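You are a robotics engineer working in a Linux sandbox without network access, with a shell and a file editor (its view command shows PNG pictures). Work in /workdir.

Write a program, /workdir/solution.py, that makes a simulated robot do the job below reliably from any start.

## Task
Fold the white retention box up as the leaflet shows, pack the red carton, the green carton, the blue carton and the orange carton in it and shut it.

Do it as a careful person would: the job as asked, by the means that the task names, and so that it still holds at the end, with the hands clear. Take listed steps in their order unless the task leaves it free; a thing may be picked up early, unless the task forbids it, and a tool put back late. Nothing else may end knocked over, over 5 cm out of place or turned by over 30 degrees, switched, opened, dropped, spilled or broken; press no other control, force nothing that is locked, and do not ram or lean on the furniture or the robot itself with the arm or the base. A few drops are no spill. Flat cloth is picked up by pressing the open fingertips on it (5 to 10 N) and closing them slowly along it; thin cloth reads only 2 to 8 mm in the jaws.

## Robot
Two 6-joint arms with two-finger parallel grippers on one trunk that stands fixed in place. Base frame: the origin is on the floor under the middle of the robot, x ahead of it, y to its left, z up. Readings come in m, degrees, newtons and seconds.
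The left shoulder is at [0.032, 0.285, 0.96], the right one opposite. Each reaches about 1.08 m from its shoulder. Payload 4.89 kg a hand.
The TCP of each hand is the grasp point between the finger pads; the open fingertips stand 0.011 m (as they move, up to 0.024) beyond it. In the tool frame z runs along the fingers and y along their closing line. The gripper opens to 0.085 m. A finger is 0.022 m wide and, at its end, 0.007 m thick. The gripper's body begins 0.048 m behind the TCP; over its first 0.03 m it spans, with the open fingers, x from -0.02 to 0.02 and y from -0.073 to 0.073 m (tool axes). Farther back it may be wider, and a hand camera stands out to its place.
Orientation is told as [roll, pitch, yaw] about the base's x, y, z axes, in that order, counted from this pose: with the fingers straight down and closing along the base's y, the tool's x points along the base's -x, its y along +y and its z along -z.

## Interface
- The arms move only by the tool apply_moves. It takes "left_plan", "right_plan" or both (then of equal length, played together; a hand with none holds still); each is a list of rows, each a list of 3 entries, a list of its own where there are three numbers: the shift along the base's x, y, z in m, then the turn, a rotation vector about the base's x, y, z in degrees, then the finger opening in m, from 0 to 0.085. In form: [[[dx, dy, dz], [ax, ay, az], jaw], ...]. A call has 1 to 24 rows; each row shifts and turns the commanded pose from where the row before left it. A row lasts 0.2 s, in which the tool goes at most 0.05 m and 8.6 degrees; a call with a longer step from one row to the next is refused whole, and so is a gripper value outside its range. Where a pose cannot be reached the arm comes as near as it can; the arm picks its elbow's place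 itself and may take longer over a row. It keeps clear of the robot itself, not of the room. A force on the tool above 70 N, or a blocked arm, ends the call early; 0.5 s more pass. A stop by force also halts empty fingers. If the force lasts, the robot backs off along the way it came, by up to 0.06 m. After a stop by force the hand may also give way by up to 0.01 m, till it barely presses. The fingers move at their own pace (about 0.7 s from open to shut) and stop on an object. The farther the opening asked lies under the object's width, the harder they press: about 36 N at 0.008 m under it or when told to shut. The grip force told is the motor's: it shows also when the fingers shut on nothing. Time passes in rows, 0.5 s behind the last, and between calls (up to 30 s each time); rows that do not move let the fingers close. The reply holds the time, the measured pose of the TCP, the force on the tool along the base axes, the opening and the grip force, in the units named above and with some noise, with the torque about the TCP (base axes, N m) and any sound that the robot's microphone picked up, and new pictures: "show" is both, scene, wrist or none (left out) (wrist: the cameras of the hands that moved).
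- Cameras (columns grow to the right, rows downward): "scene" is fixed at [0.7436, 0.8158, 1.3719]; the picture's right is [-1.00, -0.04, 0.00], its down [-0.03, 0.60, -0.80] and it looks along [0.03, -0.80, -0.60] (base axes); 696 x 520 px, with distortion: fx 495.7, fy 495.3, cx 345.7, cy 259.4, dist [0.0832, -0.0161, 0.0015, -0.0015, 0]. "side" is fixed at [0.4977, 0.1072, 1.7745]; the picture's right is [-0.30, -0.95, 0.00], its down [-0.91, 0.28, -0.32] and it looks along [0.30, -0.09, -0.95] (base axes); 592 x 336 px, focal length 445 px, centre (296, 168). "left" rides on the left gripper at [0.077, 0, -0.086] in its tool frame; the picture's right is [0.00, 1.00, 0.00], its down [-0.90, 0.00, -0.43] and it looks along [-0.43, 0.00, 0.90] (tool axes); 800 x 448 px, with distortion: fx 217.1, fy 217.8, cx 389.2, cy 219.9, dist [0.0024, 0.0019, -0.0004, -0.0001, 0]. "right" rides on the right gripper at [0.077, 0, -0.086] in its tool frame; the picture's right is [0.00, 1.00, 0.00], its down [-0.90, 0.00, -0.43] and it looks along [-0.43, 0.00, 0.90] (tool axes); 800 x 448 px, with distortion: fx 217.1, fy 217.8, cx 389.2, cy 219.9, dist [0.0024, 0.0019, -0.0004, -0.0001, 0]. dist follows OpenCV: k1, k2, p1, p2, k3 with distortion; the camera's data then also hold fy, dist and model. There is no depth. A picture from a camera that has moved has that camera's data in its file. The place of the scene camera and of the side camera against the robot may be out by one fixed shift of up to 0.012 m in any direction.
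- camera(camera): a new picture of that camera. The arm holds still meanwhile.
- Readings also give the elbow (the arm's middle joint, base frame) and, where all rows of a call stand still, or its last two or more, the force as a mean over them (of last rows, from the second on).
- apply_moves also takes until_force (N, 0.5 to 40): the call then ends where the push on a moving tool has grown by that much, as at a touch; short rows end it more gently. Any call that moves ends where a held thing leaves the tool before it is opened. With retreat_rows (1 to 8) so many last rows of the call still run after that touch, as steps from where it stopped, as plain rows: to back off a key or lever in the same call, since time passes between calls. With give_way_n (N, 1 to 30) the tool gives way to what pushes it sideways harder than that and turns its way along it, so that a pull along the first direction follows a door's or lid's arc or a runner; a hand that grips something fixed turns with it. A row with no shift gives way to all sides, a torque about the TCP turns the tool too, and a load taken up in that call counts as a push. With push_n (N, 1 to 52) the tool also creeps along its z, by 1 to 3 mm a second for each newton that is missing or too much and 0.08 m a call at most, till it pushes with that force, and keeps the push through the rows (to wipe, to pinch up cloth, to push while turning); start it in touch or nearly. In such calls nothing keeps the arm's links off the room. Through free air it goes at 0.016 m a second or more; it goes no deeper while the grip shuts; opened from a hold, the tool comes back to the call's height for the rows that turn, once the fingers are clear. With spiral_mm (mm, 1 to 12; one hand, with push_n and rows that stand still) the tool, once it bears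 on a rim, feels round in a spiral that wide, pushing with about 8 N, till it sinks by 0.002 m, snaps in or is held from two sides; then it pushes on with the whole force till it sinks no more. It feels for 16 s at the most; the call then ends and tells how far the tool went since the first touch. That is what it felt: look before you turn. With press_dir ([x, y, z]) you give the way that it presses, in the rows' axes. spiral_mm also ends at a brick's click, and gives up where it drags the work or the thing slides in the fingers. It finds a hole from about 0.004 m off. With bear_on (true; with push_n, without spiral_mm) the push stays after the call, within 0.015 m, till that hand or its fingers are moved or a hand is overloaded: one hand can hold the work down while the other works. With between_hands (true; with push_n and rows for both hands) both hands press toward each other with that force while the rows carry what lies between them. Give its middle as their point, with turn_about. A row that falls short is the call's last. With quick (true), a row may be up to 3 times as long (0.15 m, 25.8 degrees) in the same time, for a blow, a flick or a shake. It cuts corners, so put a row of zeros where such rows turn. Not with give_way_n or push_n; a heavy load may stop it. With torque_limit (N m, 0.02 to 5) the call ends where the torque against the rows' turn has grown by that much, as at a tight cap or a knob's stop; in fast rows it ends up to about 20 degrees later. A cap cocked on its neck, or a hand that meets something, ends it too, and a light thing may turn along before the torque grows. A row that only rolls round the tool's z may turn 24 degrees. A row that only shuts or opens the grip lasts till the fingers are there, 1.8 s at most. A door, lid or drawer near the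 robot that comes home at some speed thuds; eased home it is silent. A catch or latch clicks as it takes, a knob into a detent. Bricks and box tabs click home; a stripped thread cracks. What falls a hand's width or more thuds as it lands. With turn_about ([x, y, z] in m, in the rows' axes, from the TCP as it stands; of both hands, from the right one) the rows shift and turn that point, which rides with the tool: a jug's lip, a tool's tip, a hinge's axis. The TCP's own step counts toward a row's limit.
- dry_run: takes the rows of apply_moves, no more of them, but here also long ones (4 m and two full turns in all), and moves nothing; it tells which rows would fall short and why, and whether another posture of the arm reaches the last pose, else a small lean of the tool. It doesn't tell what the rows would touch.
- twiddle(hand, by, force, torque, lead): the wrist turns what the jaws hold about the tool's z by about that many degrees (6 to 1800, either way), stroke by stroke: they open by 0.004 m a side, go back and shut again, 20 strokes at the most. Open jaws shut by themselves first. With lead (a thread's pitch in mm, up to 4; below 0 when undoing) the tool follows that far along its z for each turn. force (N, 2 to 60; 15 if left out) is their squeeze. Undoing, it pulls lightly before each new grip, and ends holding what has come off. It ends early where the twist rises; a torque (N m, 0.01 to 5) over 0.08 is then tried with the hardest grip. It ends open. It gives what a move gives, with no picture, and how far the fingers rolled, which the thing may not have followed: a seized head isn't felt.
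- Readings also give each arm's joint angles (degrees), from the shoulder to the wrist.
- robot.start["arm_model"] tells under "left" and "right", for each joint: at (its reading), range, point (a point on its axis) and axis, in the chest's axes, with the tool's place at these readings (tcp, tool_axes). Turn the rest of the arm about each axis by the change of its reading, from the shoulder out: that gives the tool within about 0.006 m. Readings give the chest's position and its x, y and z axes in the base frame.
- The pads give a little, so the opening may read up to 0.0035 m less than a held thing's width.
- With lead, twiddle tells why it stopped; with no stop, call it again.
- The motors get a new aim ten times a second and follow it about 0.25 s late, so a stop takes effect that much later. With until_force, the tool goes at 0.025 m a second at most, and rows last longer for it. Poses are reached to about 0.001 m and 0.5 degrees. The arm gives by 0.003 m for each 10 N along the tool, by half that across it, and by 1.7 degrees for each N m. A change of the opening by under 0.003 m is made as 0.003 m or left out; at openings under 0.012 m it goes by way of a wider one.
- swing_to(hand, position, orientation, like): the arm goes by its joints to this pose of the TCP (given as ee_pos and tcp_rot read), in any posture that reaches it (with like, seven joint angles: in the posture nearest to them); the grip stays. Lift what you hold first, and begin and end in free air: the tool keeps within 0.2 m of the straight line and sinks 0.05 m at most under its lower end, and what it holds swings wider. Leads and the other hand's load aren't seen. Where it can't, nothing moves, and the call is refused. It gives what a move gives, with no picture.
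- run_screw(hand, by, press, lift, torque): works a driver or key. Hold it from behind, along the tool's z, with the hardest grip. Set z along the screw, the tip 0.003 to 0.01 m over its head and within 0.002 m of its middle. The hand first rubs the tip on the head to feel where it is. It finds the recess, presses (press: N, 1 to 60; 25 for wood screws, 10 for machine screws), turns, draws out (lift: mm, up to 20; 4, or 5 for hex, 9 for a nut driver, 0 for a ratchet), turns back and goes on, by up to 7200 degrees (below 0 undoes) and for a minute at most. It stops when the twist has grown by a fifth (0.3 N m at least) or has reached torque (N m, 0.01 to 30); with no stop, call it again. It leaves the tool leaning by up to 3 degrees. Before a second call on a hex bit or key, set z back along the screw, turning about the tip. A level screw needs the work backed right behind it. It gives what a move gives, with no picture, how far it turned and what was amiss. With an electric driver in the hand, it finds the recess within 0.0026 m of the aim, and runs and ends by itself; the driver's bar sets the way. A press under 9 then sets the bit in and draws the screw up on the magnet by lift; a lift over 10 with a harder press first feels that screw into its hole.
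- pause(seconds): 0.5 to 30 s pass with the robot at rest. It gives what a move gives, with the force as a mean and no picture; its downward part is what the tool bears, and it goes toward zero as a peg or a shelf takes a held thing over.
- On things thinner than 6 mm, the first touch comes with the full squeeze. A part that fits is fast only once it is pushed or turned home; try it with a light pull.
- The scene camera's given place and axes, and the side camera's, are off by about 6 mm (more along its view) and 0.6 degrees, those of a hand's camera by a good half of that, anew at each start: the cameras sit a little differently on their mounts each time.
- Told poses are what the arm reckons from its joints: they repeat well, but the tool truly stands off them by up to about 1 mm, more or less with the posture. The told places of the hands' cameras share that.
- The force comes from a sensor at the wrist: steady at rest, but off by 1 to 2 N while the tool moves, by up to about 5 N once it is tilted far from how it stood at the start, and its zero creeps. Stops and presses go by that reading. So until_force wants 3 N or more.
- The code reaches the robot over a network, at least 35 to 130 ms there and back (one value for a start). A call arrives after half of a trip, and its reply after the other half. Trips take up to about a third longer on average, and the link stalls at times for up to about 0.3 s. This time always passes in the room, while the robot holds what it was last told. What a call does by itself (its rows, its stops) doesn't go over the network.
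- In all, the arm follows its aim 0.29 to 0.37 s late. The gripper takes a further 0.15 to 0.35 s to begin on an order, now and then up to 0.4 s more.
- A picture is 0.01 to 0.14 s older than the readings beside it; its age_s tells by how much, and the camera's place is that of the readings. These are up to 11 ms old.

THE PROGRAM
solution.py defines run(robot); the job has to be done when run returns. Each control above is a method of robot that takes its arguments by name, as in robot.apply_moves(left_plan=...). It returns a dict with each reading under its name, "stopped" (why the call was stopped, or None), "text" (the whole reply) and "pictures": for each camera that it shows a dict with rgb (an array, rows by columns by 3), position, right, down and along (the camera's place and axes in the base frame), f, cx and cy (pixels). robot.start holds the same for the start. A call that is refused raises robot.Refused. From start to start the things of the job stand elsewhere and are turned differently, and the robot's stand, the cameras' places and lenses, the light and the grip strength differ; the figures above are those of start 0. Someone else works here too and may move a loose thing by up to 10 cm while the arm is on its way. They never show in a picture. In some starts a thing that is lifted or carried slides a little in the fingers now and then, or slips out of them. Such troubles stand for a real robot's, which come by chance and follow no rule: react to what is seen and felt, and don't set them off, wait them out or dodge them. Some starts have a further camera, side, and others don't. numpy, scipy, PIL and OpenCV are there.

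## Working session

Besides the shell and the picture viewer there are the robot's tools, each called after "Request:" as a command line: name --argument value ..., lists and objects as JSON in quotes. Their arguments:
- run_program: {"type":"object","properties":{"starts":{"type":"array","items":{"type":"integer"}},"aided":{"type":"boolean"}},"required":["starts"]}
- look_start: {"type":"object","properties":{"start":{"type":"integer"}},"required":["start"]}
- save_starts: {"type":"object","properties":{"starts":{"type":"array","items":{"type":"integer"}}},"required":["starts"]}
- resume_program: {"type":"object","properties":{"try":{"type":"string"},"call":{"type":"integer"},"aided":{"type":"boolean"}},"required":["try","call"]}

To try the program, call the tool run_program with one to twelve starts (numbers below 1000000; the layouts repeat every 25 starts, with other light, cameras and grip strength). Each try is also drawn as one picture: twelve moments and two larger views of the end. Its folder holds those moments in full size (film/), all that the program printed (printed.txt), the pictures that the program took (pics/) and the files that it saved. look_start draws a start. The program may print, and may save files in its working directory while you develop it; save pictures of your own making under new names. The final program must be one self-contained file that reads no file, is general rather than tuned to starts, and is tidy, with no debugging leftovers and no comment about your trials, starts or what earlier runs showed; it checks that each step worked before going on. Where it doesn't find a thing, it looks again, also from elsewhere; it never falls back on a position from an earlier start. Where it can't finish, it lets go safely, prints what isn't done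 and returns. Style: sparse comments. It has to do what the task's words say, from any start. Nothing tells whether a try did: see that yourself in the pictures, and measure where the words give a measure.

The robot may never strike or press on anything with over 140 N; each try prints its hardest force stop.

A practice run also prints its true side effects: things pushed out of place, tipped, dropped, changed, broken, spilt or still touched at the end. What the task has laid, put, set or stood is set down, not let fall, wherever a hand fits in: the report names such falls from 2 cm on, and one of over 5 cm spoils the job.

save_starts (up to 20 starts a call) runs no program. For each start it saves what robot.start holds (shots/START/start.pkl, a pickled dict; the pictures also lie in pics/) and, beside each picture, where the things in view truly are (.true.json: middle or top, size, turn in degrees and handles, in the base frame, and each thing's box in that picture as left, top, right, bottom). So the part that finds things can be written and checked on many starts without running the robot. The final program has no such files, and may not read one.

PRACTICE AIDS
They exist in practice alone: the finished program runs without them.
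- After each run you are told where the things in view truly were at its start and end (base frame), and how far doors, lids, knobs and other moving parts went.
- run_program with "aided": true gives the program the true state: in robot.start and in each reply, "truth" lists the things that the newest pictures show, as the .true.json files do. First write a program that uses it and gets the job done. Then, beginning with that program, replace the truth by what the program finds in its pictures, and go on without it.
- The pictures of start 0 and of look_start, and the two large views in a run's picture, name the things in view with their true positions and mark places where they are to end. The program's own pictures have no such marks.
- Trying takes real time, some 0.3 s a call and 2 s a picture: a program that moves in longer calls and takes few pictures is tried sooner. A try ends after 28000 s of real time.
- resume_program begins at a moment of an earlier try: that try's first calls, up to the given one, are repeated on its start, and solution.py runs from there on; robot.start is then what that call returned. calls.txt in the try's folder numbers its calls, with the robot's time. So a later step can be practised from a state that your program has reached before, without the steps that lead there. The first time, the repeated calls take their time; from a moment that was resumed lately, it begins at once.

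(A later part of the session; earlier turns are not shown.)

View /workdir/tmp/a.png

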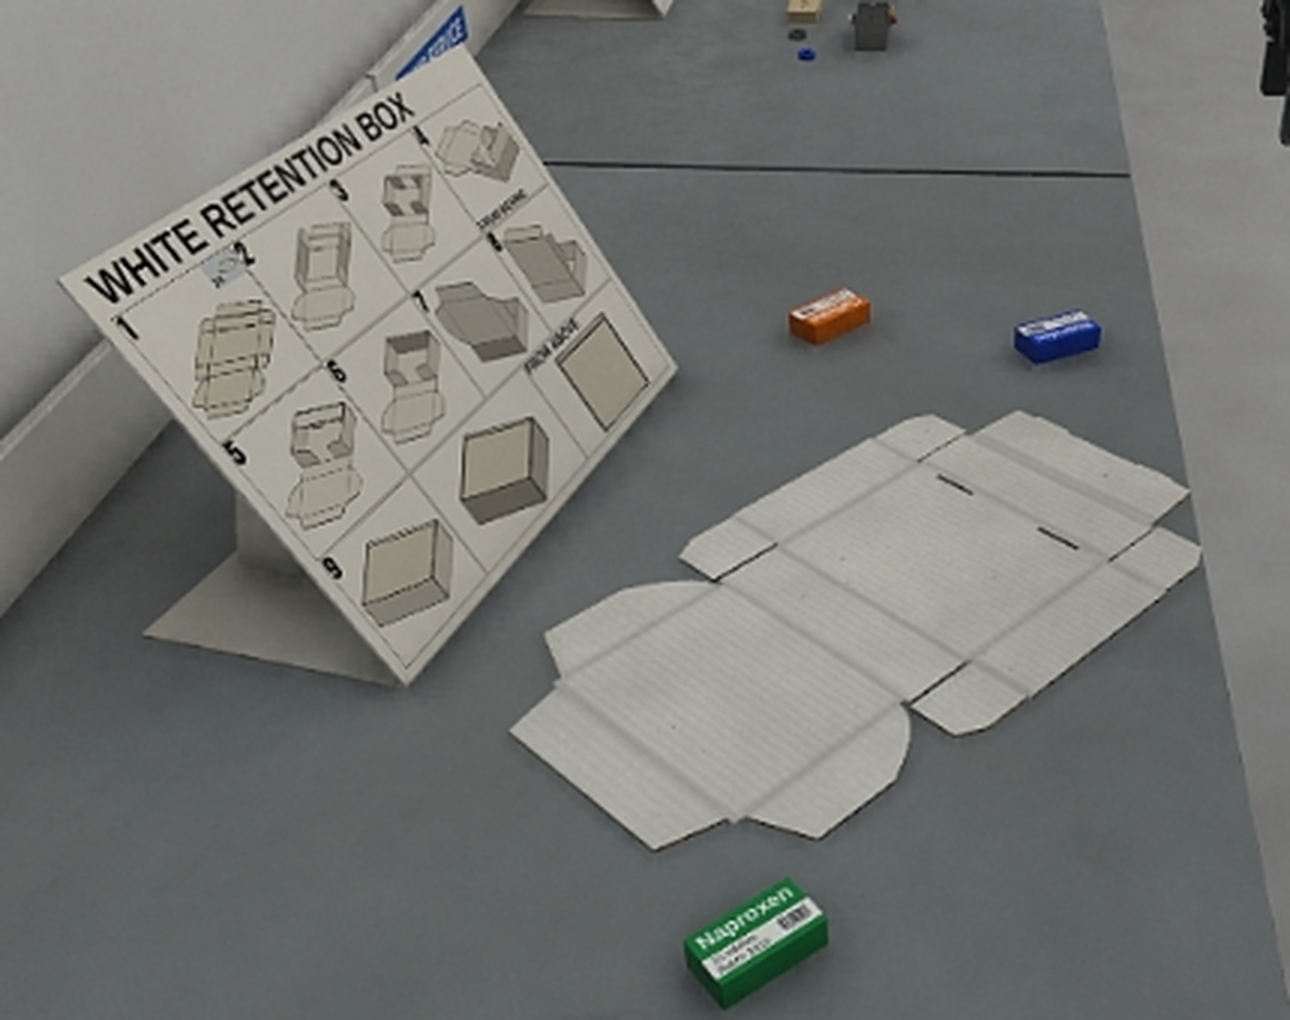

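View /workdir/tmp/b.png

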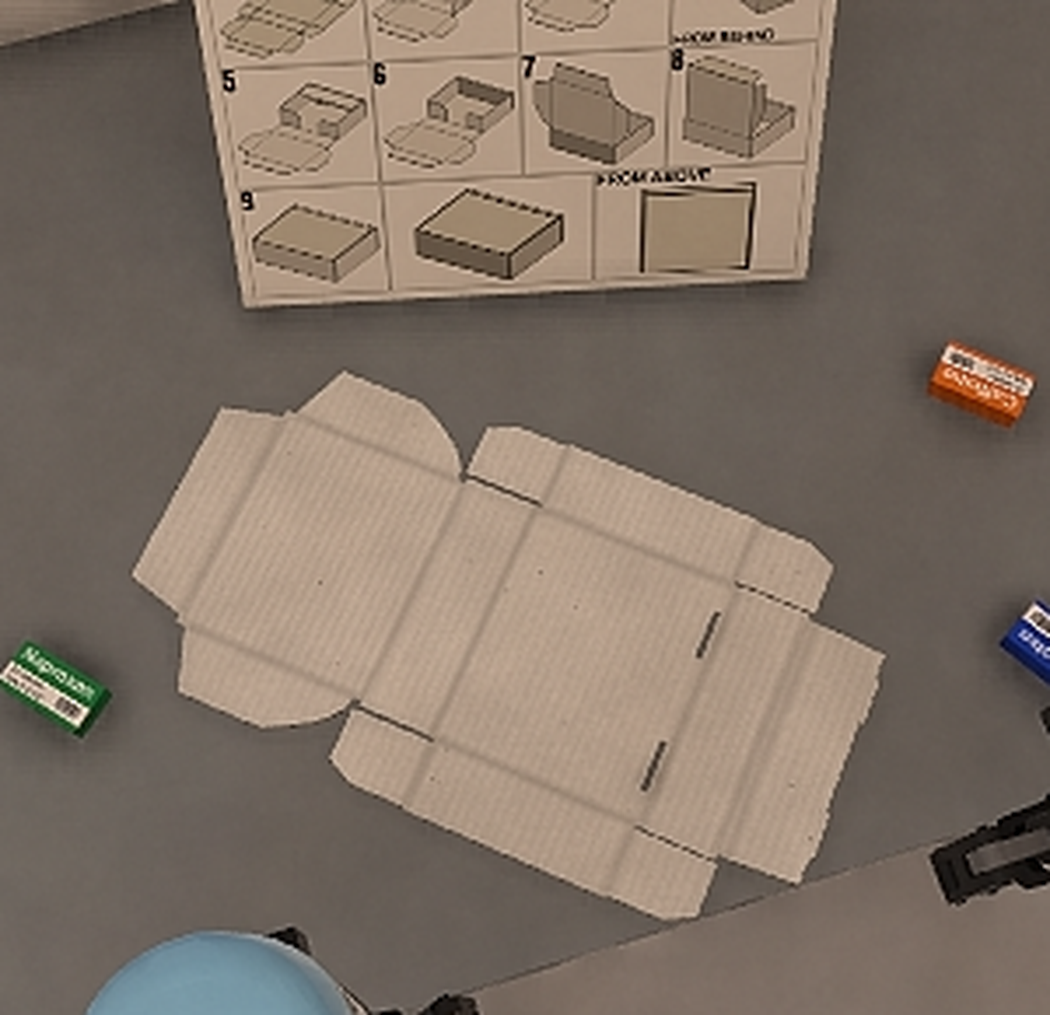

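```bash
cd /workdir; python3 - <<'E'
import json,pickle,glob
from PIL import Image
import numpy as np
ims=[Image.open(f'shots/{s}/pics/000_side.png') for s in range(25)]
W=Image.new('RGB',(5*400,5*227))
for i,m in enumerate(ims): W.paste(m.resize((400,227),Image.LANCZOS),((i%5)*400,(i//5)*227))
W.save('tmp/a.png')
ims=[Image.open(f'shots/{s}/pics/000_scene.png') for s in range(25)]
W=Image.new('RGB',(5*400,5*299))
for i,m in enumerate(ims): W.paste(m.resize((400,299),Image.LANCZOS),((i%5)*400,(i//5)*299))
W.save('tmp/b.png')
names={}
for s in range(25):
    th={}
    for f in glob.glob(f'shots/{s}/pics/*.true.json'):
        for t in json.load(open(f))['things']: th[t['name']]=t
    b=th['white retention box']; c=np.array(b['centre']); a=np.radians(b['yaw']); R=np.array([[np.cos(a),-np.sin(a),0],[np.sin(a),np.cos(a),0],[0,0,1]])
    for n,t in th.items():
        if 'pivot' in t:
            names.setdefault(n,[]).append(np.r_[R.T@(np.array(t['centre'])-c),R.T@(np.array(t['pivot'])-c),R.T@np.array(t['axis']), R.T@(np.array(t.get('handles',[c])[0])-c)])
np.set_printoptions(precision=4,suppress=True,linewidth=200)
for n,v in names.items(): print(n,len(v),np.mean(v,0))
E
python3 -c "import mujoco; print(mujoco.__version__)"
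```

```text
white retention box inner wall 20 [ 0.0001 -0.1625  0.      0.     -0.1364  0.     -0.9991 -0.0021  0.      0.     -0.1808  0.    ]
white retention box wall top 21 [ 0.0001 -0.1331  0.      0.     -0.1296  0.     -0.999  -0.0017  0.      0.      0.      0.    ]
white retention box left front ear 7 [-0.1179 -0.1025  0.     -0.1187 -0.0732  0.     -1.001  -0.0003  0.     -0.1073 -0.1252  0.    ]
white retention box front wall 19 [ 0.0002 -0.1032  0.      0.0001 -0.0765  0.     -0.9988 -0.0018  0.      0.      0.      0.    ]
white retention box left side 7 [-0.1179  0.      0.     -0.0914 -0.0001  0.      0.0005  1.0001  0.      0.      0.      0.    ]
white retention box right front ear 18 [ 0.1181 -0.1024  0.      0.1187 -0.073   0.     -0.9983 -0.0026  0.      0.1137 -0.1251  0.    ]
white retention box left back ear 12 [-0.1181  0.1022  0.     -0.1187  0.0732  0.      0.9998 -0.0001  0.     -0.1076  0.1252  0.    ]
white retention box left lid wing 17 [-0.1071  0.2045  0.     -0.087   0.2012  0.     -0.0003  0.9996  0.     -0.1239  0.2172  0.    ]
white retention box right side 16 [ 0.1182 -0.      0.      0.0913  0.0001  0.      0.003  -0.9983  0.      0.      0.      0.    ]
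white retention box lid flap 24 [-0.0002  0.2947  0.     -0.0002  0.2727  0.      0.9989  0.0011  0.     -0.0001  0.3097  0.    ]
white retention box right lid wing 20 [ 0.1071  0.2047  0.      0.087   0.2015  0.      0.0018 -0.9988  0.      0.1238  0.2173  0.    ]
white retention box lid 24 [-0.0001  0.2012  0.     -0.0001  0.1297  0.      0.9989  0.0011  0.      0.      0.      0.    ]
white retention box right back ear 15 [0.1178 0.1027 0.     0.1186 0.0734 0.     0.9982 0.0026 0.     0.1135 0.1252 0.    ]
white retention box back wall 21 [-0.      0.1033  0.     -0.      0.0766  0.      0.9989  0.0004  0.      0.      0.      0.    ]
3.10.0
```

View /workdir/tmp/a.png

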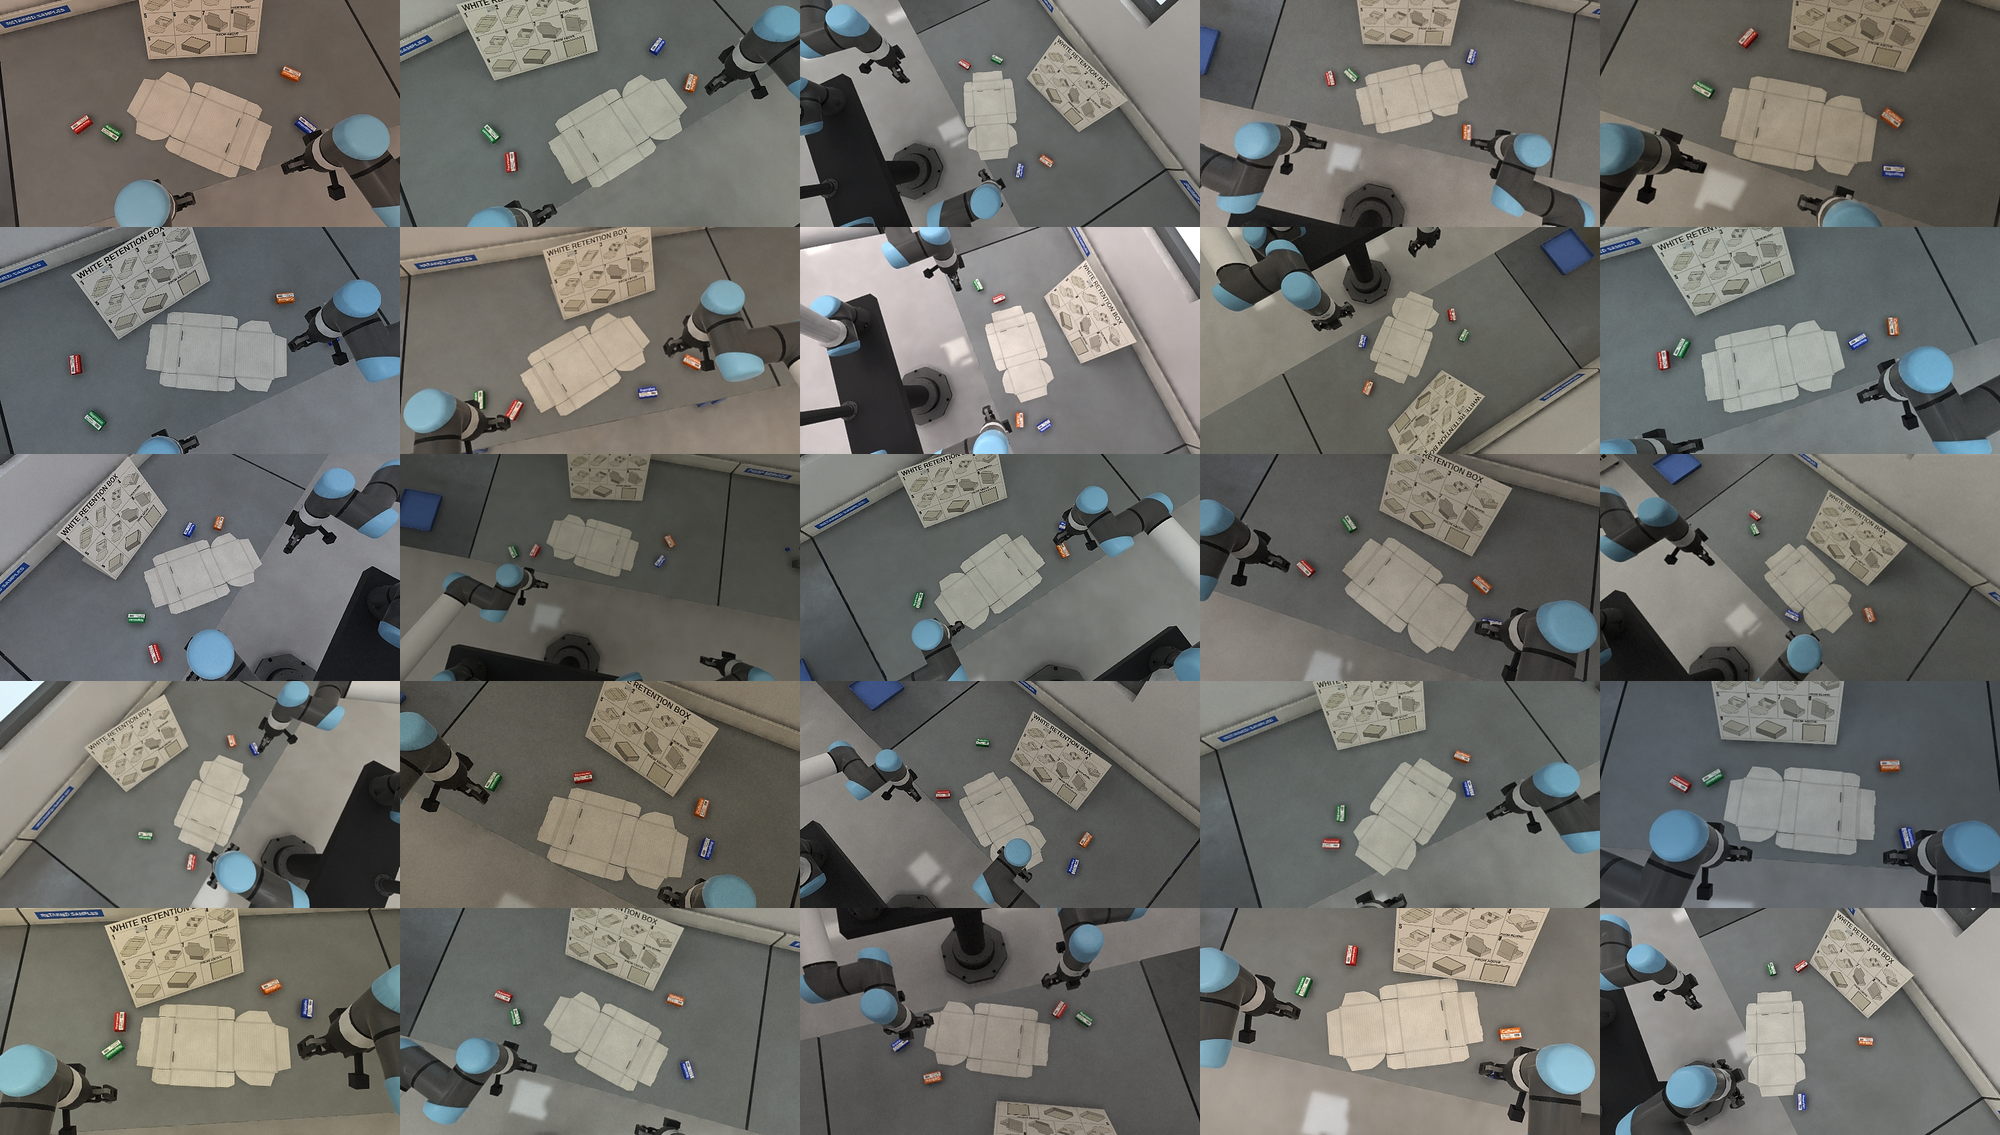

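View /workdir/tmp/b.png

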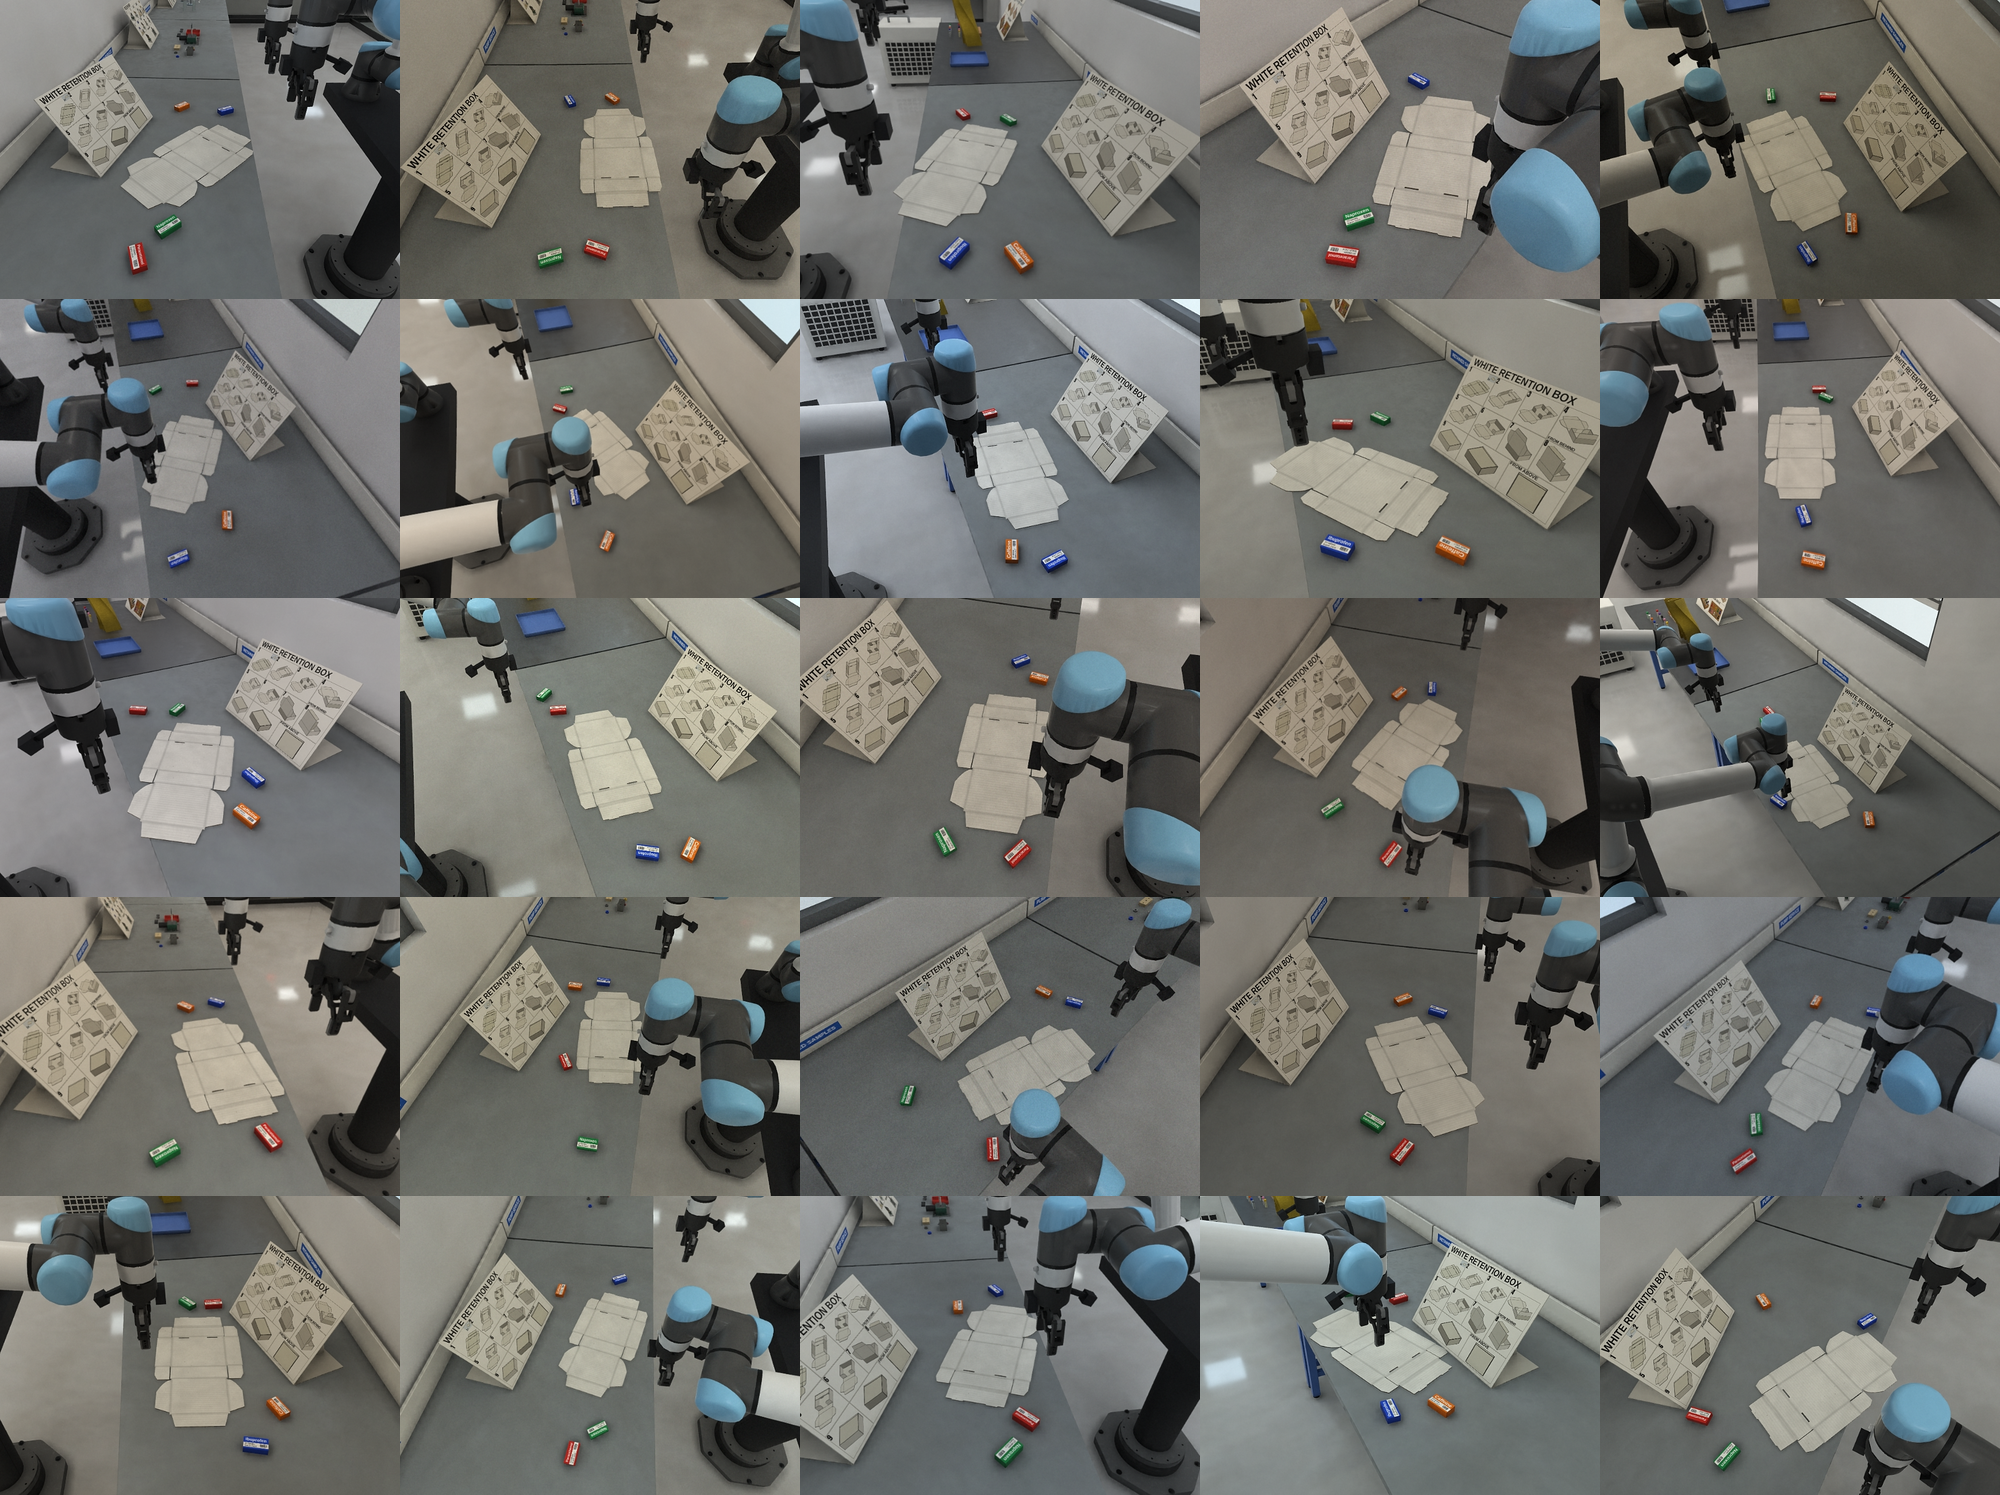

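```bash
mkdir -p /workdir/dev; cd /workdir/dev; cat > lib0.py <<'E'
import numpy as np, cv2, json, pickle
from scipy.spatial.transform import Rotation as Rot
np.set_printoptions(precision=4, suppress=True, linewidth=200)
R0 = np.diag([-1., 1., -1.])
def rpy(r, p, y): return Rot.from_euler('xyz', [r, p, y], degrees=True).as_matrix() @ R0
def to_rpy(R): return Rot.from_matrix(R @ R0).as_euler('xyz', degrees=True)
def rv(v): return Rot.from_rotvec(np.radians(v)).as_matrix()
def Rz(a): return rv([0, 0, a])
def Rx(a): return rv([a, 0, 0])
def Ry(a): return rv([0, a, 0])
class Bot:
    def __init__(s, robot):
        s.r = robot; s.last = robot.start; s.truth = {}; s.note(robot.start)
        s.cmd = {h: s.pose(h) for h in ('left', 'right')}
        s.jaw = {h: min(0.085, s.last[h + '_width']) for h in ('left', 'right')}
    def note(s, o):
        if 'left_ee_pos' in o: s.last = o
        t = o.get('truth')
        if t:
            if isinstance(t, dict): t = t.get('things', t)
            for x in t: s.truth[x['name']] = x
        return o
    def pose(s, h): return np.array(s.last[h + '_ee_pos']), rpy(*s.last[h + '_tcp_rot'])
    def force(s, h): return np.array(s.last[h + '_contact_force'])
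    def go(s, step=0.04, turn=8.0, still=0, show=None, **kw):
        """kw left/right = list of (p, R, jaw) way points"""
        paths = {h: kw.pop(h) for h in ('left', 'right') if h in kw}
        n = len(next(iter(paths.values())))
        cur = {h: (*s.cmd[h], s.jaw[h]) for h in paths}
        rows = {h: [] for h in paths}; ends = {h: [] for h in paths}
        for i in range(n):
            k = 1; d = {}
            for h in paths:
                p, R, j = paths[h][i]
                p = cur[h][0] if p is None else np.array(p, float); R = cur[h][1] if R is None else R; j = cur[h][2] if j is None else j
                w = np.degrees(Rot.from_matrix(R @ cur[h][1].T).as_rotvec())
                d[h] = (p - cur[h][0], w, j, p, R)
                k = max(k, int(np.ceil(np.linalg.norm(d[h][0]) / step - 1e-6)), int(np.ceil(np.linalg.norm(w) / turn - 1e-6)))
            for h in paths:
                dp, w, j, p, R = d[h]
                for q in range(k):
                    rows[h].append([(dp / k).tolist(), (w / k).tolist(), float(j)])
                    ends[h].append((cur[h][0] + dp * (q + 1) / k, rv(w * (q + 1) / k) @ cur[h][1]))
                cur[h] = (p, R, j)
        for h in paths:
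            for q in range(still):
                rows[h].append([[0, 0, 0], [0, 0, 0], float(cur[h][2])]); ends[h].append(ends[h][-1])
        m = len(next(iter(rows.values())))
        for a in range(0, m, 24):
            args = {h + '_plan': rows[h][a:a + 24] for h in paths}
            if show and a + 24 >= m: args['show'] = show
            o = s.note(s.r.apply_moves(**args, **kw))
            for h in paths:
                s.cmd[h] = ends[h][min(a + 24, m) - 1]; s.jaw[h] = rows[h][min(a + 24, m) - 1][2]
            if o['stopped']:
                print('STOP', o['stopped'])
                for h in paths: s.cmd[h] = s.pose(h)
                break
        return o
    def cam(s, c): return s.note(s.r.camera(camera=c))['pictures'][c]
    def box(s):
        b = s.truth['white retention box']; return np.array(b['centre']), b['yaw']
    def rep(s, tag=''):
        print(tag, 't=%.1f' % s.last['time_s'], *[f"| {h[0]} {s.pose(h)[0]} e{(s.pose(h)[0]-s.cmd[h][0])*1000} F{s.force(h)} w{s.last[h+'_width']}" for h in ('left', 'right')])
    def angles(s):
        print('   ', {n[20:]: t['now'] for n, t in s.truth.items() if 'now' in t and abs(t['now']) > 0.5}, {k: s.truth['white retention box'][k] for k in ('centre', 'yaw', 'tilt')})
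E
cat > e1.py <<'E'
def run(robot):
    b = Bot(robot)
    print(type(robot.start.get('truth')), str(robot.start.get('truth'))[:300])
    print([m for m in dir(robot) if not m.startswith('_')])
    c, yaw = b.box()
    o = b.go(right=[([0.55,-0.45,1.05], rpy(0,0,0), 0.085)], left=[([c[0]+0.05, c[1]+0.06, 0.97], rpy(0,25,0), 0.085)], show='both')
    print(o['text']); print(o.keys()); b.rep()
    o = b.go(left=[([c[0]+0.05, c[1]-0.08, 0.80], rpy(0,25,0), 0.085)], show='both'); b.rep()
    o = b.go(left=[([c[0]+0.05, c[1]+0.22, 0.80], rpy(0,25,0), 0.085)], show='both'); b.rep()
    o = b.go(left=[([c[0]+0.05, c[1]+0.1, 0.95], rpy(0,0,0), 0.085)])
    o = b.go(left=[([0.93, 0.0, 0.98], rpy(0,-10,0), 0.085)], show='both'); b.rep()
    o = b.go(left=[([0.95, 0.0, 1.05], rpy(0,-40,0), 0.085)], show='both'); b.rep()
    o = b.go(left=[([0.7, 0.2, 0.95], rpy(0,0,0), 0.0)], show='both', still=4); b.rep()
    print(robot.dry_run(left_plan=[[[0.8,0,0],[0,0,0],0.0]]))
E
cat lib0.py e1.py > ../solution.py
```

```text
(no output)
```

Request:
run_program --starts '[19]' --aided true

```text
start 19: the program ran to its end; ended at 15 s after 8 calls; force stops 0; side effects: none; picture: runs/003_start19/film.png
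truly, at the start (base frame, m): white retention box middle [0.749, -0.095, 0.741], turned -2.0 degrees; red carton middle [0.802, 0.389, 0.75], turned -116.0 degrees; white retention box inside top [0.749, -0.093, 0.743], turned -2.0 degrees; green carton middle [0.833, 0.281, 0.75], turned 128.0 degrees; blue carton middle [0.67, -0.389, 0.75], turned -167.0 degrees; orange carton middle [0.922, -0.333, 0.75], turned 96.0 degrees; white retention box left front ear middle [0.628, -0.194, 0.741], turned to -0.0 degrees (shut 90.0, open 0.0); white retention box left lid wing middle [0.648, 0.113, 0.741], turned to 0.0 degrees (shut 90.0, open 0.0); white retention box left back ear middle [0.634, 0.011, 0.741], turned to 0.0 degrees (shut 90.0, open 0.0); white retention box inner wall middle [0.744, -0.257, 0.741], turned to -0.0 degrees (shut 90.0, open 0.0); white retention box wall top middle [0.745, -0.228, 0.741], turned to -0.0 degrees (shut 90.0, open 0.0); white retention box front wall middle [0.746, -0.198, 0.741], turned to -0.0 degrees (shut 90.0, open 0.0); white retention box left side middle [0.631, -0.091, 0.741], turned to -0.0 degrees (shut 90.0, open 0.0); white retention box lid middle [0.755, 0.106, 0.741], turned to 0.0 degrees (shut 90.0, open 0.0); white retention box lid flap middle [0.758, 0.2, 0.741], turned to 0.0 degrees (shut 90.0, open 0.0); white retention box back wall middle [0.752, 0.008, 0.741], turned to -0.0 degrees (shut 90.0, open 0.0)
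truly, at the end (base frame, m): white retention box middle [0.749, -0.095, 0.741], turned -2.0 degrees; red carton middle [0.802, 0.389, 0.75], turned -116.0 degrees; white retention box inside top [0.749, -0.093, 0.743], turned -2.0 degrees; green carton middle [0.833, 0.281, 0.75], turned 128.0 degrees; blue carton middle [0.67, -0.389, 0.75], turned -167.0 degrees; orange carton middle [0.922, -0.333, 0.75], turned 96.0 degrees; white retention box lid flap middle [0.758, 0.2, 0.741], turned to 0.0 degrees (shut 90.0, open 0.0); white retention box left front ear middle [0.628, -0.194, 0.741], turned to -0.0 degrees (shut 90.0, open 0.0); white retention box inner wall middle [0.744, -0.257, 0.741], turned to -0.0 degrees (shut 90.0, open 0.0); white retention box left lid wing middle [0.648, 0.113, 0.741], turned to 0.0 degrees (shut 90.0, open 0.0); white retention box wall top middle [0.745, -0.228, 0.741], turned to -0.0 degrees (shut 90.0, open 0.0); white retention box lid middle [0.755, 0.106, 0.741], turned to 0.0 degrees (shut 90.0, open 0.0); white retention box front wall middle [0.746, -0.198, 0.741], turned to -0.0 degrees (shut 90.0, open 0.0)
truly, parts that move: white retention box left front ear turns from 90 (shut) to 0 (open) degrees: -0 at the start, -0 to -0 on the way, -0 at the end; white retention box left lid wing turns from 90 (shut) to 0 (open) degrees: 0 at the start, 0 to 0 on the way, 0 at the end; white retention box left back ear turns from 90 (shut) to 0 (open) degrees: 0 at the start, 0 to 0 on the way, 0 at the end; white retention box inner wall turns from 90 (shut) to 0 (open) degrees: -0 at the start, -0 to -0 on the way, -0 at the end; white retention box wall top turns from 90 (shut) to 0 (open) degrees: -0 at the start, -0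 to -0 on the way, -0 at the end; white retention box front wall turns from 90 (shut) to 0 (open) degrees: -0 at the start, -0 to -0 on the way, -0 at the end; white retention box left side turns from 90 (shut) to 0 (open) degrees: -0 at the start, -0 to -0 on the way, -0 at the end; white retention box lid turns from 90 (shut) to 0 (open) degrees: 0 at the start, 0 to 0 on the way, 0 at the end
': 'row 1 (row 1: joint 3 at its end (1 is at the shoulder); short by 0.516 m and 0.0 degrees; no clear posture reaches the last pose from here)', 'truth': [{'name': 'white retention box', 'centre': [0.749, -0.095, 0.741], 'size': [0.183, 0.153, 0.003], 'yaw': -2.0, 'tilt': 0, 'foot_top_z': [0.74, 0.743]}, {'name': 'red carton', 'centre': [0.802, 0.389, 0.75], 'size': [0.066, 0.036, 0.021], 'yaw': -116.0, 'tilt': 0, 'foot_top_z': [0.74, 0.761]}, {'name': 'white retention box inside', 'top': [0.749, -0.093, 0.743], 'size': [0.156, 0.116], 'yaw': -2.0}, {'name': 'green carton', 'centre': [0.833, 0.281, 0.75], 'size': [0.066, 0.036, 0.021], 'yaw': 128.0, 'tilt': 0, 'foot_top_z': [0.74, 0.761]}, {'name': 'blue carton', 'centre': [0.67, -0.389, 0.75], 'size': [0.066, 0.036, 0.021], 'yaw': -167.0, 'tilt': 0, 'foot_top_z': [0.74, 0.761]}, {'name': 'orange carton', 'centre': [0.922, -0.333, 0.75], 'size': [0.066, 0.036, 0.021], 'yaw': 96.0, 'tilt': 0, 'foot_top_z': [0.74, 0.761]}, {'name': 'white retention box lid flap', 'centre': [0.758, 0.2, 0.741], 'handles': [[0.759, 0.215, 0.741]], 'moves': 'turns', 'axis': [1.0, -0.03, 0.0], 'pivot': [0.757, 0.178, 0.741], 'now': 0.0, 'shut_open': [90.0, 0.0]}, {'name': 'white retention box left front ear', 'centre': [0.628, -0.194, 0.741], 'handles': [[0.637, -0.217, 0.741]], 'moves': 'turns', 'axis': [-1.0, 0.03, 0.0], 'pivot': [0.628, -0.164, 0.741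], 'now': -0.0, 'shut_open': [90.0, 0.0]}, {'name': 'white retention box inner wall', 'centre': [0.744, -0.257, 0.741], 'handles': [[0.743, -0.275, 0.741]], 'moves': 'turns', 'axis': [-1.0, 0.03, 0.0], 'pivot': [0.745, -0.231, 0.741], 'now': -0.0, 'shut_open': [90.0, 0.0]}, {'name': 'white retention box left lid wing', 'centre': [0.648, 0.113, 0.741], 'handles': [[0.632, 0.126, 0.741]], 'moves': 'turns', 'axis': [0.03, 1.0, 0.0], 'pivot': [0.668, 0.109, 0.741], 'now': 0.0, 'shut_open': [90.0, 0.0]}, {'name': 'white retention box wall top', 'centre': [0.745, -0.228, 0.741], 'moves': 'turns', 'axis': [-1.0, 0.03, 0.0], 'pivot': [0.745, -0.224, 0.741], 'now': -0.0, 'shut_open': [90.0, 0.0]}, {'name': 'white retention box lid', 'centre': [0.755, 0.106, 0.741], 'moves': 'turns', 'axis': [1.0, -0.03, 0.0], 'pivot': [0.753, 0.035, 0.741], 'now': 0.0, 'shut_open': [90.0, 0.0]}, {'name': 'white retention box front wall', 'centre': [0.746, -0.198, 0.741], 'moves': 'turns', 'axis': [-1.0, 0.03, 0.0], 'pivot': [0.746, -0.171, 0.741], 'now': -0.0, 'shut_open': [90.0, 0.0]}], 'pictures': {}}
```

```bash
cd /workdir/runs/003_start19; ls . pics film; cut -c1-400 printed.txt | head -40; cat calls.txt | cut -c1-200
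```

```text
.:
calls.txt
film
film.png
pics
printed.txt
solution.py

film:
00_0s.png
01_3s.png
02_3s.png
03_4s.png
04_6s.png
05_6s.png
06_10s.png
07_10s.png
08_11s.png
09_15s.png
10_15s.png
11_15s.png

pics:
000_left.json
000_left.png
000_right.json
000_right.png
000_scene.json
000_scene.png
000_side.json
000_side.png
001_left.json
001_left.png
001_right.json
001_right.png
001_scene.json
001_scene.png
002_left.json
002_left.png
002_scene.json
002_scene.png
003_left.json
003_left.png
003_scene.json
003_scene.png
005_left.json
005_left.png
005_scene.json
005_scene.png
006_left.json
006_left.png
006_scene.json
006_scene.png
007_left.json
007_left.png
007_scene.json
007_scene.png
<class 'list'> [{'name': 'white retention box', 'centre': [0.749, -0.095, 0.741], 'size': [0.183, 0.153, 0.003], 'yaw': -2.0, 'tilt': 0, 'foot_top_z': [0.74, 0.743]}, {'name': 'red carton', 'centre': [0.802, 0.389, 0.75], 'size': [0.066, 0.036, 0.021], 'yaw': -116.0, 'tilt': 0, 'foot_top_z': [0.74, 0.761]}, {'name
['Refused', 'start']
time_s: 2.6
left_ee_pos: [0.7439, 0.0015, 0.9831]
left_tcp_rot: [-0.3, 19.5, -0.1]
left_contact_force: [-0.5, 0.7, -0.3]
left_ft_torque: [-0.11, -0.08, 0.03]
left_width: 0.0853
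left_finger_force: 0.2
left_joint angles: [19.8, 67.2, 0.0, 5.3, 54.2, 83.3, 18.6]
left_elbow: [0.4261, 0.281, 1.125]
left hand out of reach, approached as far as the arm can: row 7 (row 7: joint 3 at its end (1 is at the shoulder); short by 0.028 m and 2.0 degrees)
right_ee_pos: [0.5508, -0.432, 1.0475]
right_tcp_rot: [0.0, 0.0, 0.0]
right_contact_force: [0.2, 0.2, -0.1]
right_ft_torque: [-0.04, 0.03, 0.0]
right_width: 0.0853
right_finger_force: 0.1
right_joint angles: [-17.2, -1.1, 0.0, 105.1, 104.1, 90.0, -17.2]
right_elbow: [0.055, -0.4109, 1.3849]
left joints allow a turn about the tool's z of: [190.0, -150.0]
right joints allow a turn about the tool's z of: [190.0, -150.0]
chest position: [0.0002, -0.0002, 0.9599]
chest axes: [[1.0, -0.0001, -0.0001], [0.0001, 1.0, 0.0001], [0.0001, -0.0001, 1.0]]
dict_keys(['stopped', 'text', 'time_s', 'left_ee_pos', 'left_tcp_rot', 'left_contact_force', 'left_ft_torque', 'left_width', 'left_finger_force', 'left_joint angles', 'left_elbow', 'left hand out of reach, approached as far as the arm can', 'right_ee_pos', 'right_tcp_rot', 'right_contact_force', 'right_ft_torque', 'right_width', 'right_finger_force', 'right_joint angles', 'right_elbow', "left join
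 t=2.6 | l [0.7439 0.0015 0.9831] e[-55.1  36.5  13.1] F[-0.5  0.7 -0.3] w0.0853 | r [ 0.5508 -0.432   1.0475] e[ 0.8 18.  -2.5] F[ 0.2  0.2 -0.1] w0.0853
 t=3.8 | l [ 0.7424 -0.0364  0.9358] e[-56.6 138.6 135.8] F[-0.4  0.4 -0.1] w0.0853 | r [ 0.5509 -0.4324  1.0473] e[ 0.9 17.6 -2.7] F[ 0.4  0.  -0.2] w0.0853
 t=6.3 | l [0.7425 0.2645 0.936 ] e[-56.5 139.5 136. ] F[-0.1  0.  -0.3] w0.0853 | r [ 0.5511 -0.4319  1.0474] e[ 1.1 18.1 -2.6] F[ 0.  -0.2  0.1] w0.0853
 t=9.7 | l [0.8735 0.1382 1.1157] e[-56.5 138.2 135.7] F[0.1 0.4 0.2] w0.0853 | r [ 0.551  -0.4322  1.0474] e[ 1.  17.8 -2.6] F[ 0.1 -0.1  0.1] w0.0853
 t=11.3 | l [0.8938 0.1392 1.1852] e[-56.2 139.2 135.2] F[1.1 0.8 0.5] w0.0853 | r [ 0.551  -0.4321  1.0473] e[ 1.  17.9 -2.7] F[ 0.  -0.2  0.2] w0.0853
 t=14.7 | l [0.6433 0.3381 1.0863] e[-56.7 138.1 136.3] F[-0.1  0.5  0. ] w0.0 | r [ 0.551  -0.4321  1.0474] e[ 1.  17.9 -2.6] F[0.1 0.2 0.3] w0.0853
{'stopped': None, 'text': 'left hand would fall short: row 1 (row 1: joint 3 at its end (1 is at the shoulder); short by 0.516 m and 0.0 degrees; no clear posture reaches the last pose from here)', 'left hand would fall short': 'row 1 (row 1: joint 3 at its end (1 is at the shoulder); short by 0.516 m and 0.0 degrees; no clear posture reaches the last pose from here)', 'truth': [{'name': 'white re
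1 2.6 s apply_moves
2 3.8 s apply_moves
3 6.3 s apply_moves
4 8.1 s apply_moves
5 9.7 s apply_moves
6 11.3 s apply_moves
7 14.7 s apply_moves
8 14.8 s dry_run
```

View /workdir/runs/003_start19/pics/002_left.png

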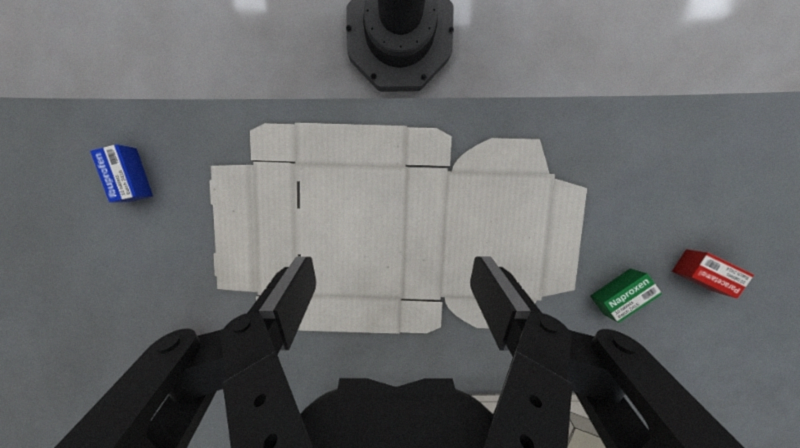

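View /workdir/runs/003_start19/pics/006_left.png

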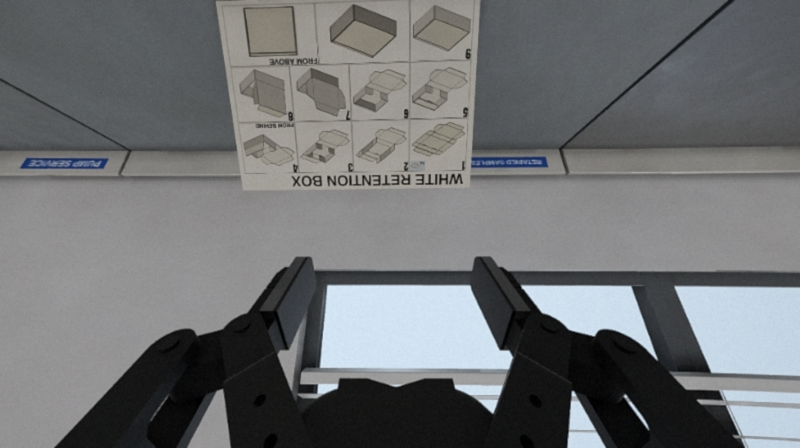

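```bash
cd /workdir/dev; cat > kin.py <<'E'
import numpy as np
from scipy.spatial.transform import Rotation as Rot
LO = np.array([-170, -95, 2, -66, -170, -175.]); HI = np.array([170, 112, 164, 273, 170, 175.])
M = np.diag([1., -1., 1.])
def _r(ax, a): return Rot.from_rotvec(np.array(ax, float) * a).as_matrix()
def fk(h, q, pts=False):
    q = np.radians(q)
    R = _r([0, 0, -1], q[0]); b = np.array([0.06, 0.42, 0.96]); P = [b, b + R @ [0, -0.138, 0]]
    R = R @ _r([0, 1, 0], q[1]); P.append(b + R @ [0, -0.138, 0.425]); p = b + R @ [0, -0.007, 0.425]; P.append(p)
    R = R @ _r([0, 1, 0], q[2]); p = p + R @ [0, 0, 0.392]; P.append(p)
    p = p + R @ [0, -0.127, 0]; P.append(p)
    R = R @ _r([0, -1, 0], q[3]) @ _r([0, 1, 0], 0); p = p + R @ [0.1, 0, 0] if False else p
    R = _r([0, 0, -1], q[0]) @ _r([0, 1, 0], q[1] + q[2] - q[3]); p = p + R @ [0.1, 0, 0]; P.append(p)
    R = R @ _r([1, 0, 0], q[4] - np.pi / 2) @ _r([0, 0, 1], q[5]) @ np.diag([-1., 1, -1]); p = p + R[:, 2] * 0.242; P.append(p)
    if h == 'right': p = M @ p; R = M @ R @ M; P = [M @ x for x in P]
    return (p, R, P) if pts else (p, R)
def ik(h, p, R, flip=False):
    if h == 'right': p = M @ p; R = M @ R @ M
    w = p - R[:, 2] * 0.242 - [0.06, 0.42, 0.96]
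    r = np.hypot(w[0], w[1])
    if r < 0.14: return None
    q1 = -(np.arctan2(w[1], w[0]) + np.arcsin(0.134 / r))
    c, s = np.cos(q1), np.sin(q1); A = np.array([[c, s, 0], [-s, c, 0], [0, 0, 1]])
    B = A.T @ R @ np.diag([-1., 1, -1]); w = A.T @ w
    e = np.arcsin(np.clip(-B[1, 2], -1, 1)); t = np.arctan2(B[0, 2], B[2, 2]); q6 = np.arctan2(B[1, 0], B[1, 1])
    if flip: e = -np.pi - e; t += np.pi; q6 = (q6 + 2 * np.pi) % (2 * np.pi) - np.pi
    x = w[0] - 0.1 * np.cos(t); z = w[2] + 0.1 * np.sin(t); d2 = x * x + z * z
    c3 = (d2 - 0.425 ** 2 - 0.392 ** 2) / (2 * 0.425 * 0.392)
    if abs(c3) > 1: return None
    q3 = np.arccos(c3); q2 = np.arctan2(x, z) - np.arctan2(0.392 * np.sin(q3), 0.425 + 0.392 * c3)
    return np.degrees([q1, q2, q3, q2 + q3 - t, e + np.pi / 2, q6])
def ok(h, p, R, m=0):
    q = ik(h, np.array(p, float), R)
    return q is not None and (q >= LO + m).all() and (q <= HI - m).all()
E
python3 - <<'E'
from kin import *
from lib0 import *
for s in range(0,25,6):
    d=pickle.load(open(f'../shots/{s}/start.pkl','rb'))
    for h in ('left','right'):
        q=np.delete(d[h+'_joint angles'],2); p,R=fk(h,q); print(s,h,p-d[h+'_ee_pos'],to_rpy(R)-d[h+'_tcp_rot'],ik(h,np.array(d[h+'_ee_pos']),rpy(*d[h+'_tcp_rot']))-q)
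print(ik('left',np.array([0.7439, 0.0015, 0.9831]),rpy(-0.3, 19.5, -0.1)))
E
python3 - <<'E'
# table edge and leaflet from the start pictures: top-down mosaics
import pickle,numpy as np,cv2
def proj(c,P):
    R=np.array([c['right'],c['down'],c['along']]); X=(P-c['position'])@R.T
    x=X[...,0]/X[...,2]; y=X[...,1]/X[...,2]; k1,k2,p1,p2,k3=c.get('dist',np.zeros(5)); r=x*x+y*y
    g=1+k1*r+k2*r*r+k3*r**3
    return (x*g+2*p1*x*y+p2*(r+2*x*x))*c['f']+c['cx'],(y*g+p1*(r+2*y*y)+2*p2*x*y)*c.get('fy',c['f'])+c['cy']
xs=np.arange(1.3,0.45,-0.004); ys=np.arange(0.7,-0.7,-0.004); X,Y=np.meshgrid(xs,ys,indexing='ij'); P=np.dstack([X,Y,0*X+0.74])
T=[]
for s in range(25):
    c=pickle.load(open(f'/workdir/shots/{s}/start.pkl','rb'))['pictures']['side']; u,v=proj(c,P)
    im=cv2.remap(c['rgb'],u.astype('f4'),v.astype('f4'),cv2.INTER_LINEAR).copy()
    for x in (0.6,1.0): im[int((1.3-x)/0.004),::3]=(255,255,0)
    im[::3,175]=(255,255,0); cv2.putText(im,str(s),(3,20),0,0.7,(255,255,0),2); T.append(im)
cv2.imwrite('/workdir/tmp/a.png',np.vstack([np.hstack(T[i*5:i*5+5]) for i in range(5)])[...,::-1])
E
```

```text
0 left [ 0.      0.0002 -0.0003] [0. 0. 0.] [ 0.0183  0.0008 -0.0418 -0.0409  0.      0.0183]
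0 right [ 0.0002 -0.0001 -0.0001] [ 0.021   0.0022 -0.    ] [ 0.0268 -0.0216  0.0112 -0.0126  0.021   0.0268]
6 left [-0.0002 -0.0001 -0.    ] [0. 0. 0.] [-0.0086  0.0288 -0.0342 -0.0054  0.     -0.0086]
6 right [-0.0001 -0.0005 -0.0003] [ 0.   0.  -0.1] [ 0.0467  0.019  -0.0773 -0.0583  0.     -0.0533]
12 left [-0.0002  0.0002 -0.0004] [0.0066 0.0998 0.    ] [ 0.0177 -0.0237 -0.0042  0.0721  0.      0.0177]
12 right [ 0.0003 -0.0006 -0.0001] [ 0.      0.0021 -0.1   ] [ 0.0546 -0.0257  0.0195 -0.004  -0.     -0.0454]
18 left [-0.0001 -0.0004 -0.    ] [0. 0. 0.] [-0.0515 -0.0119  0.0056 -0.0063  0.     -0.0515]
18 right [-0.      0.0001 -0.0003] [0. 0. 0.] [-0.0116 -0.0217 -0.0249 -0.0467  0.     -0.0116]
24 left [0.     0.0004 0.0002] [0. 0. 0.] [ 0.0436  0.0336 -0.0096  0.0239  0.      0.0436]
24 right [ 0.0004 -0.0004  0.0001] [0. 0. 0.] [ 0.0471 -0.0228  0.038   0.0151  0.      0.0471]
[19.7782 67.6153  4.4303 53.7018 83.2618 18.6405]
```

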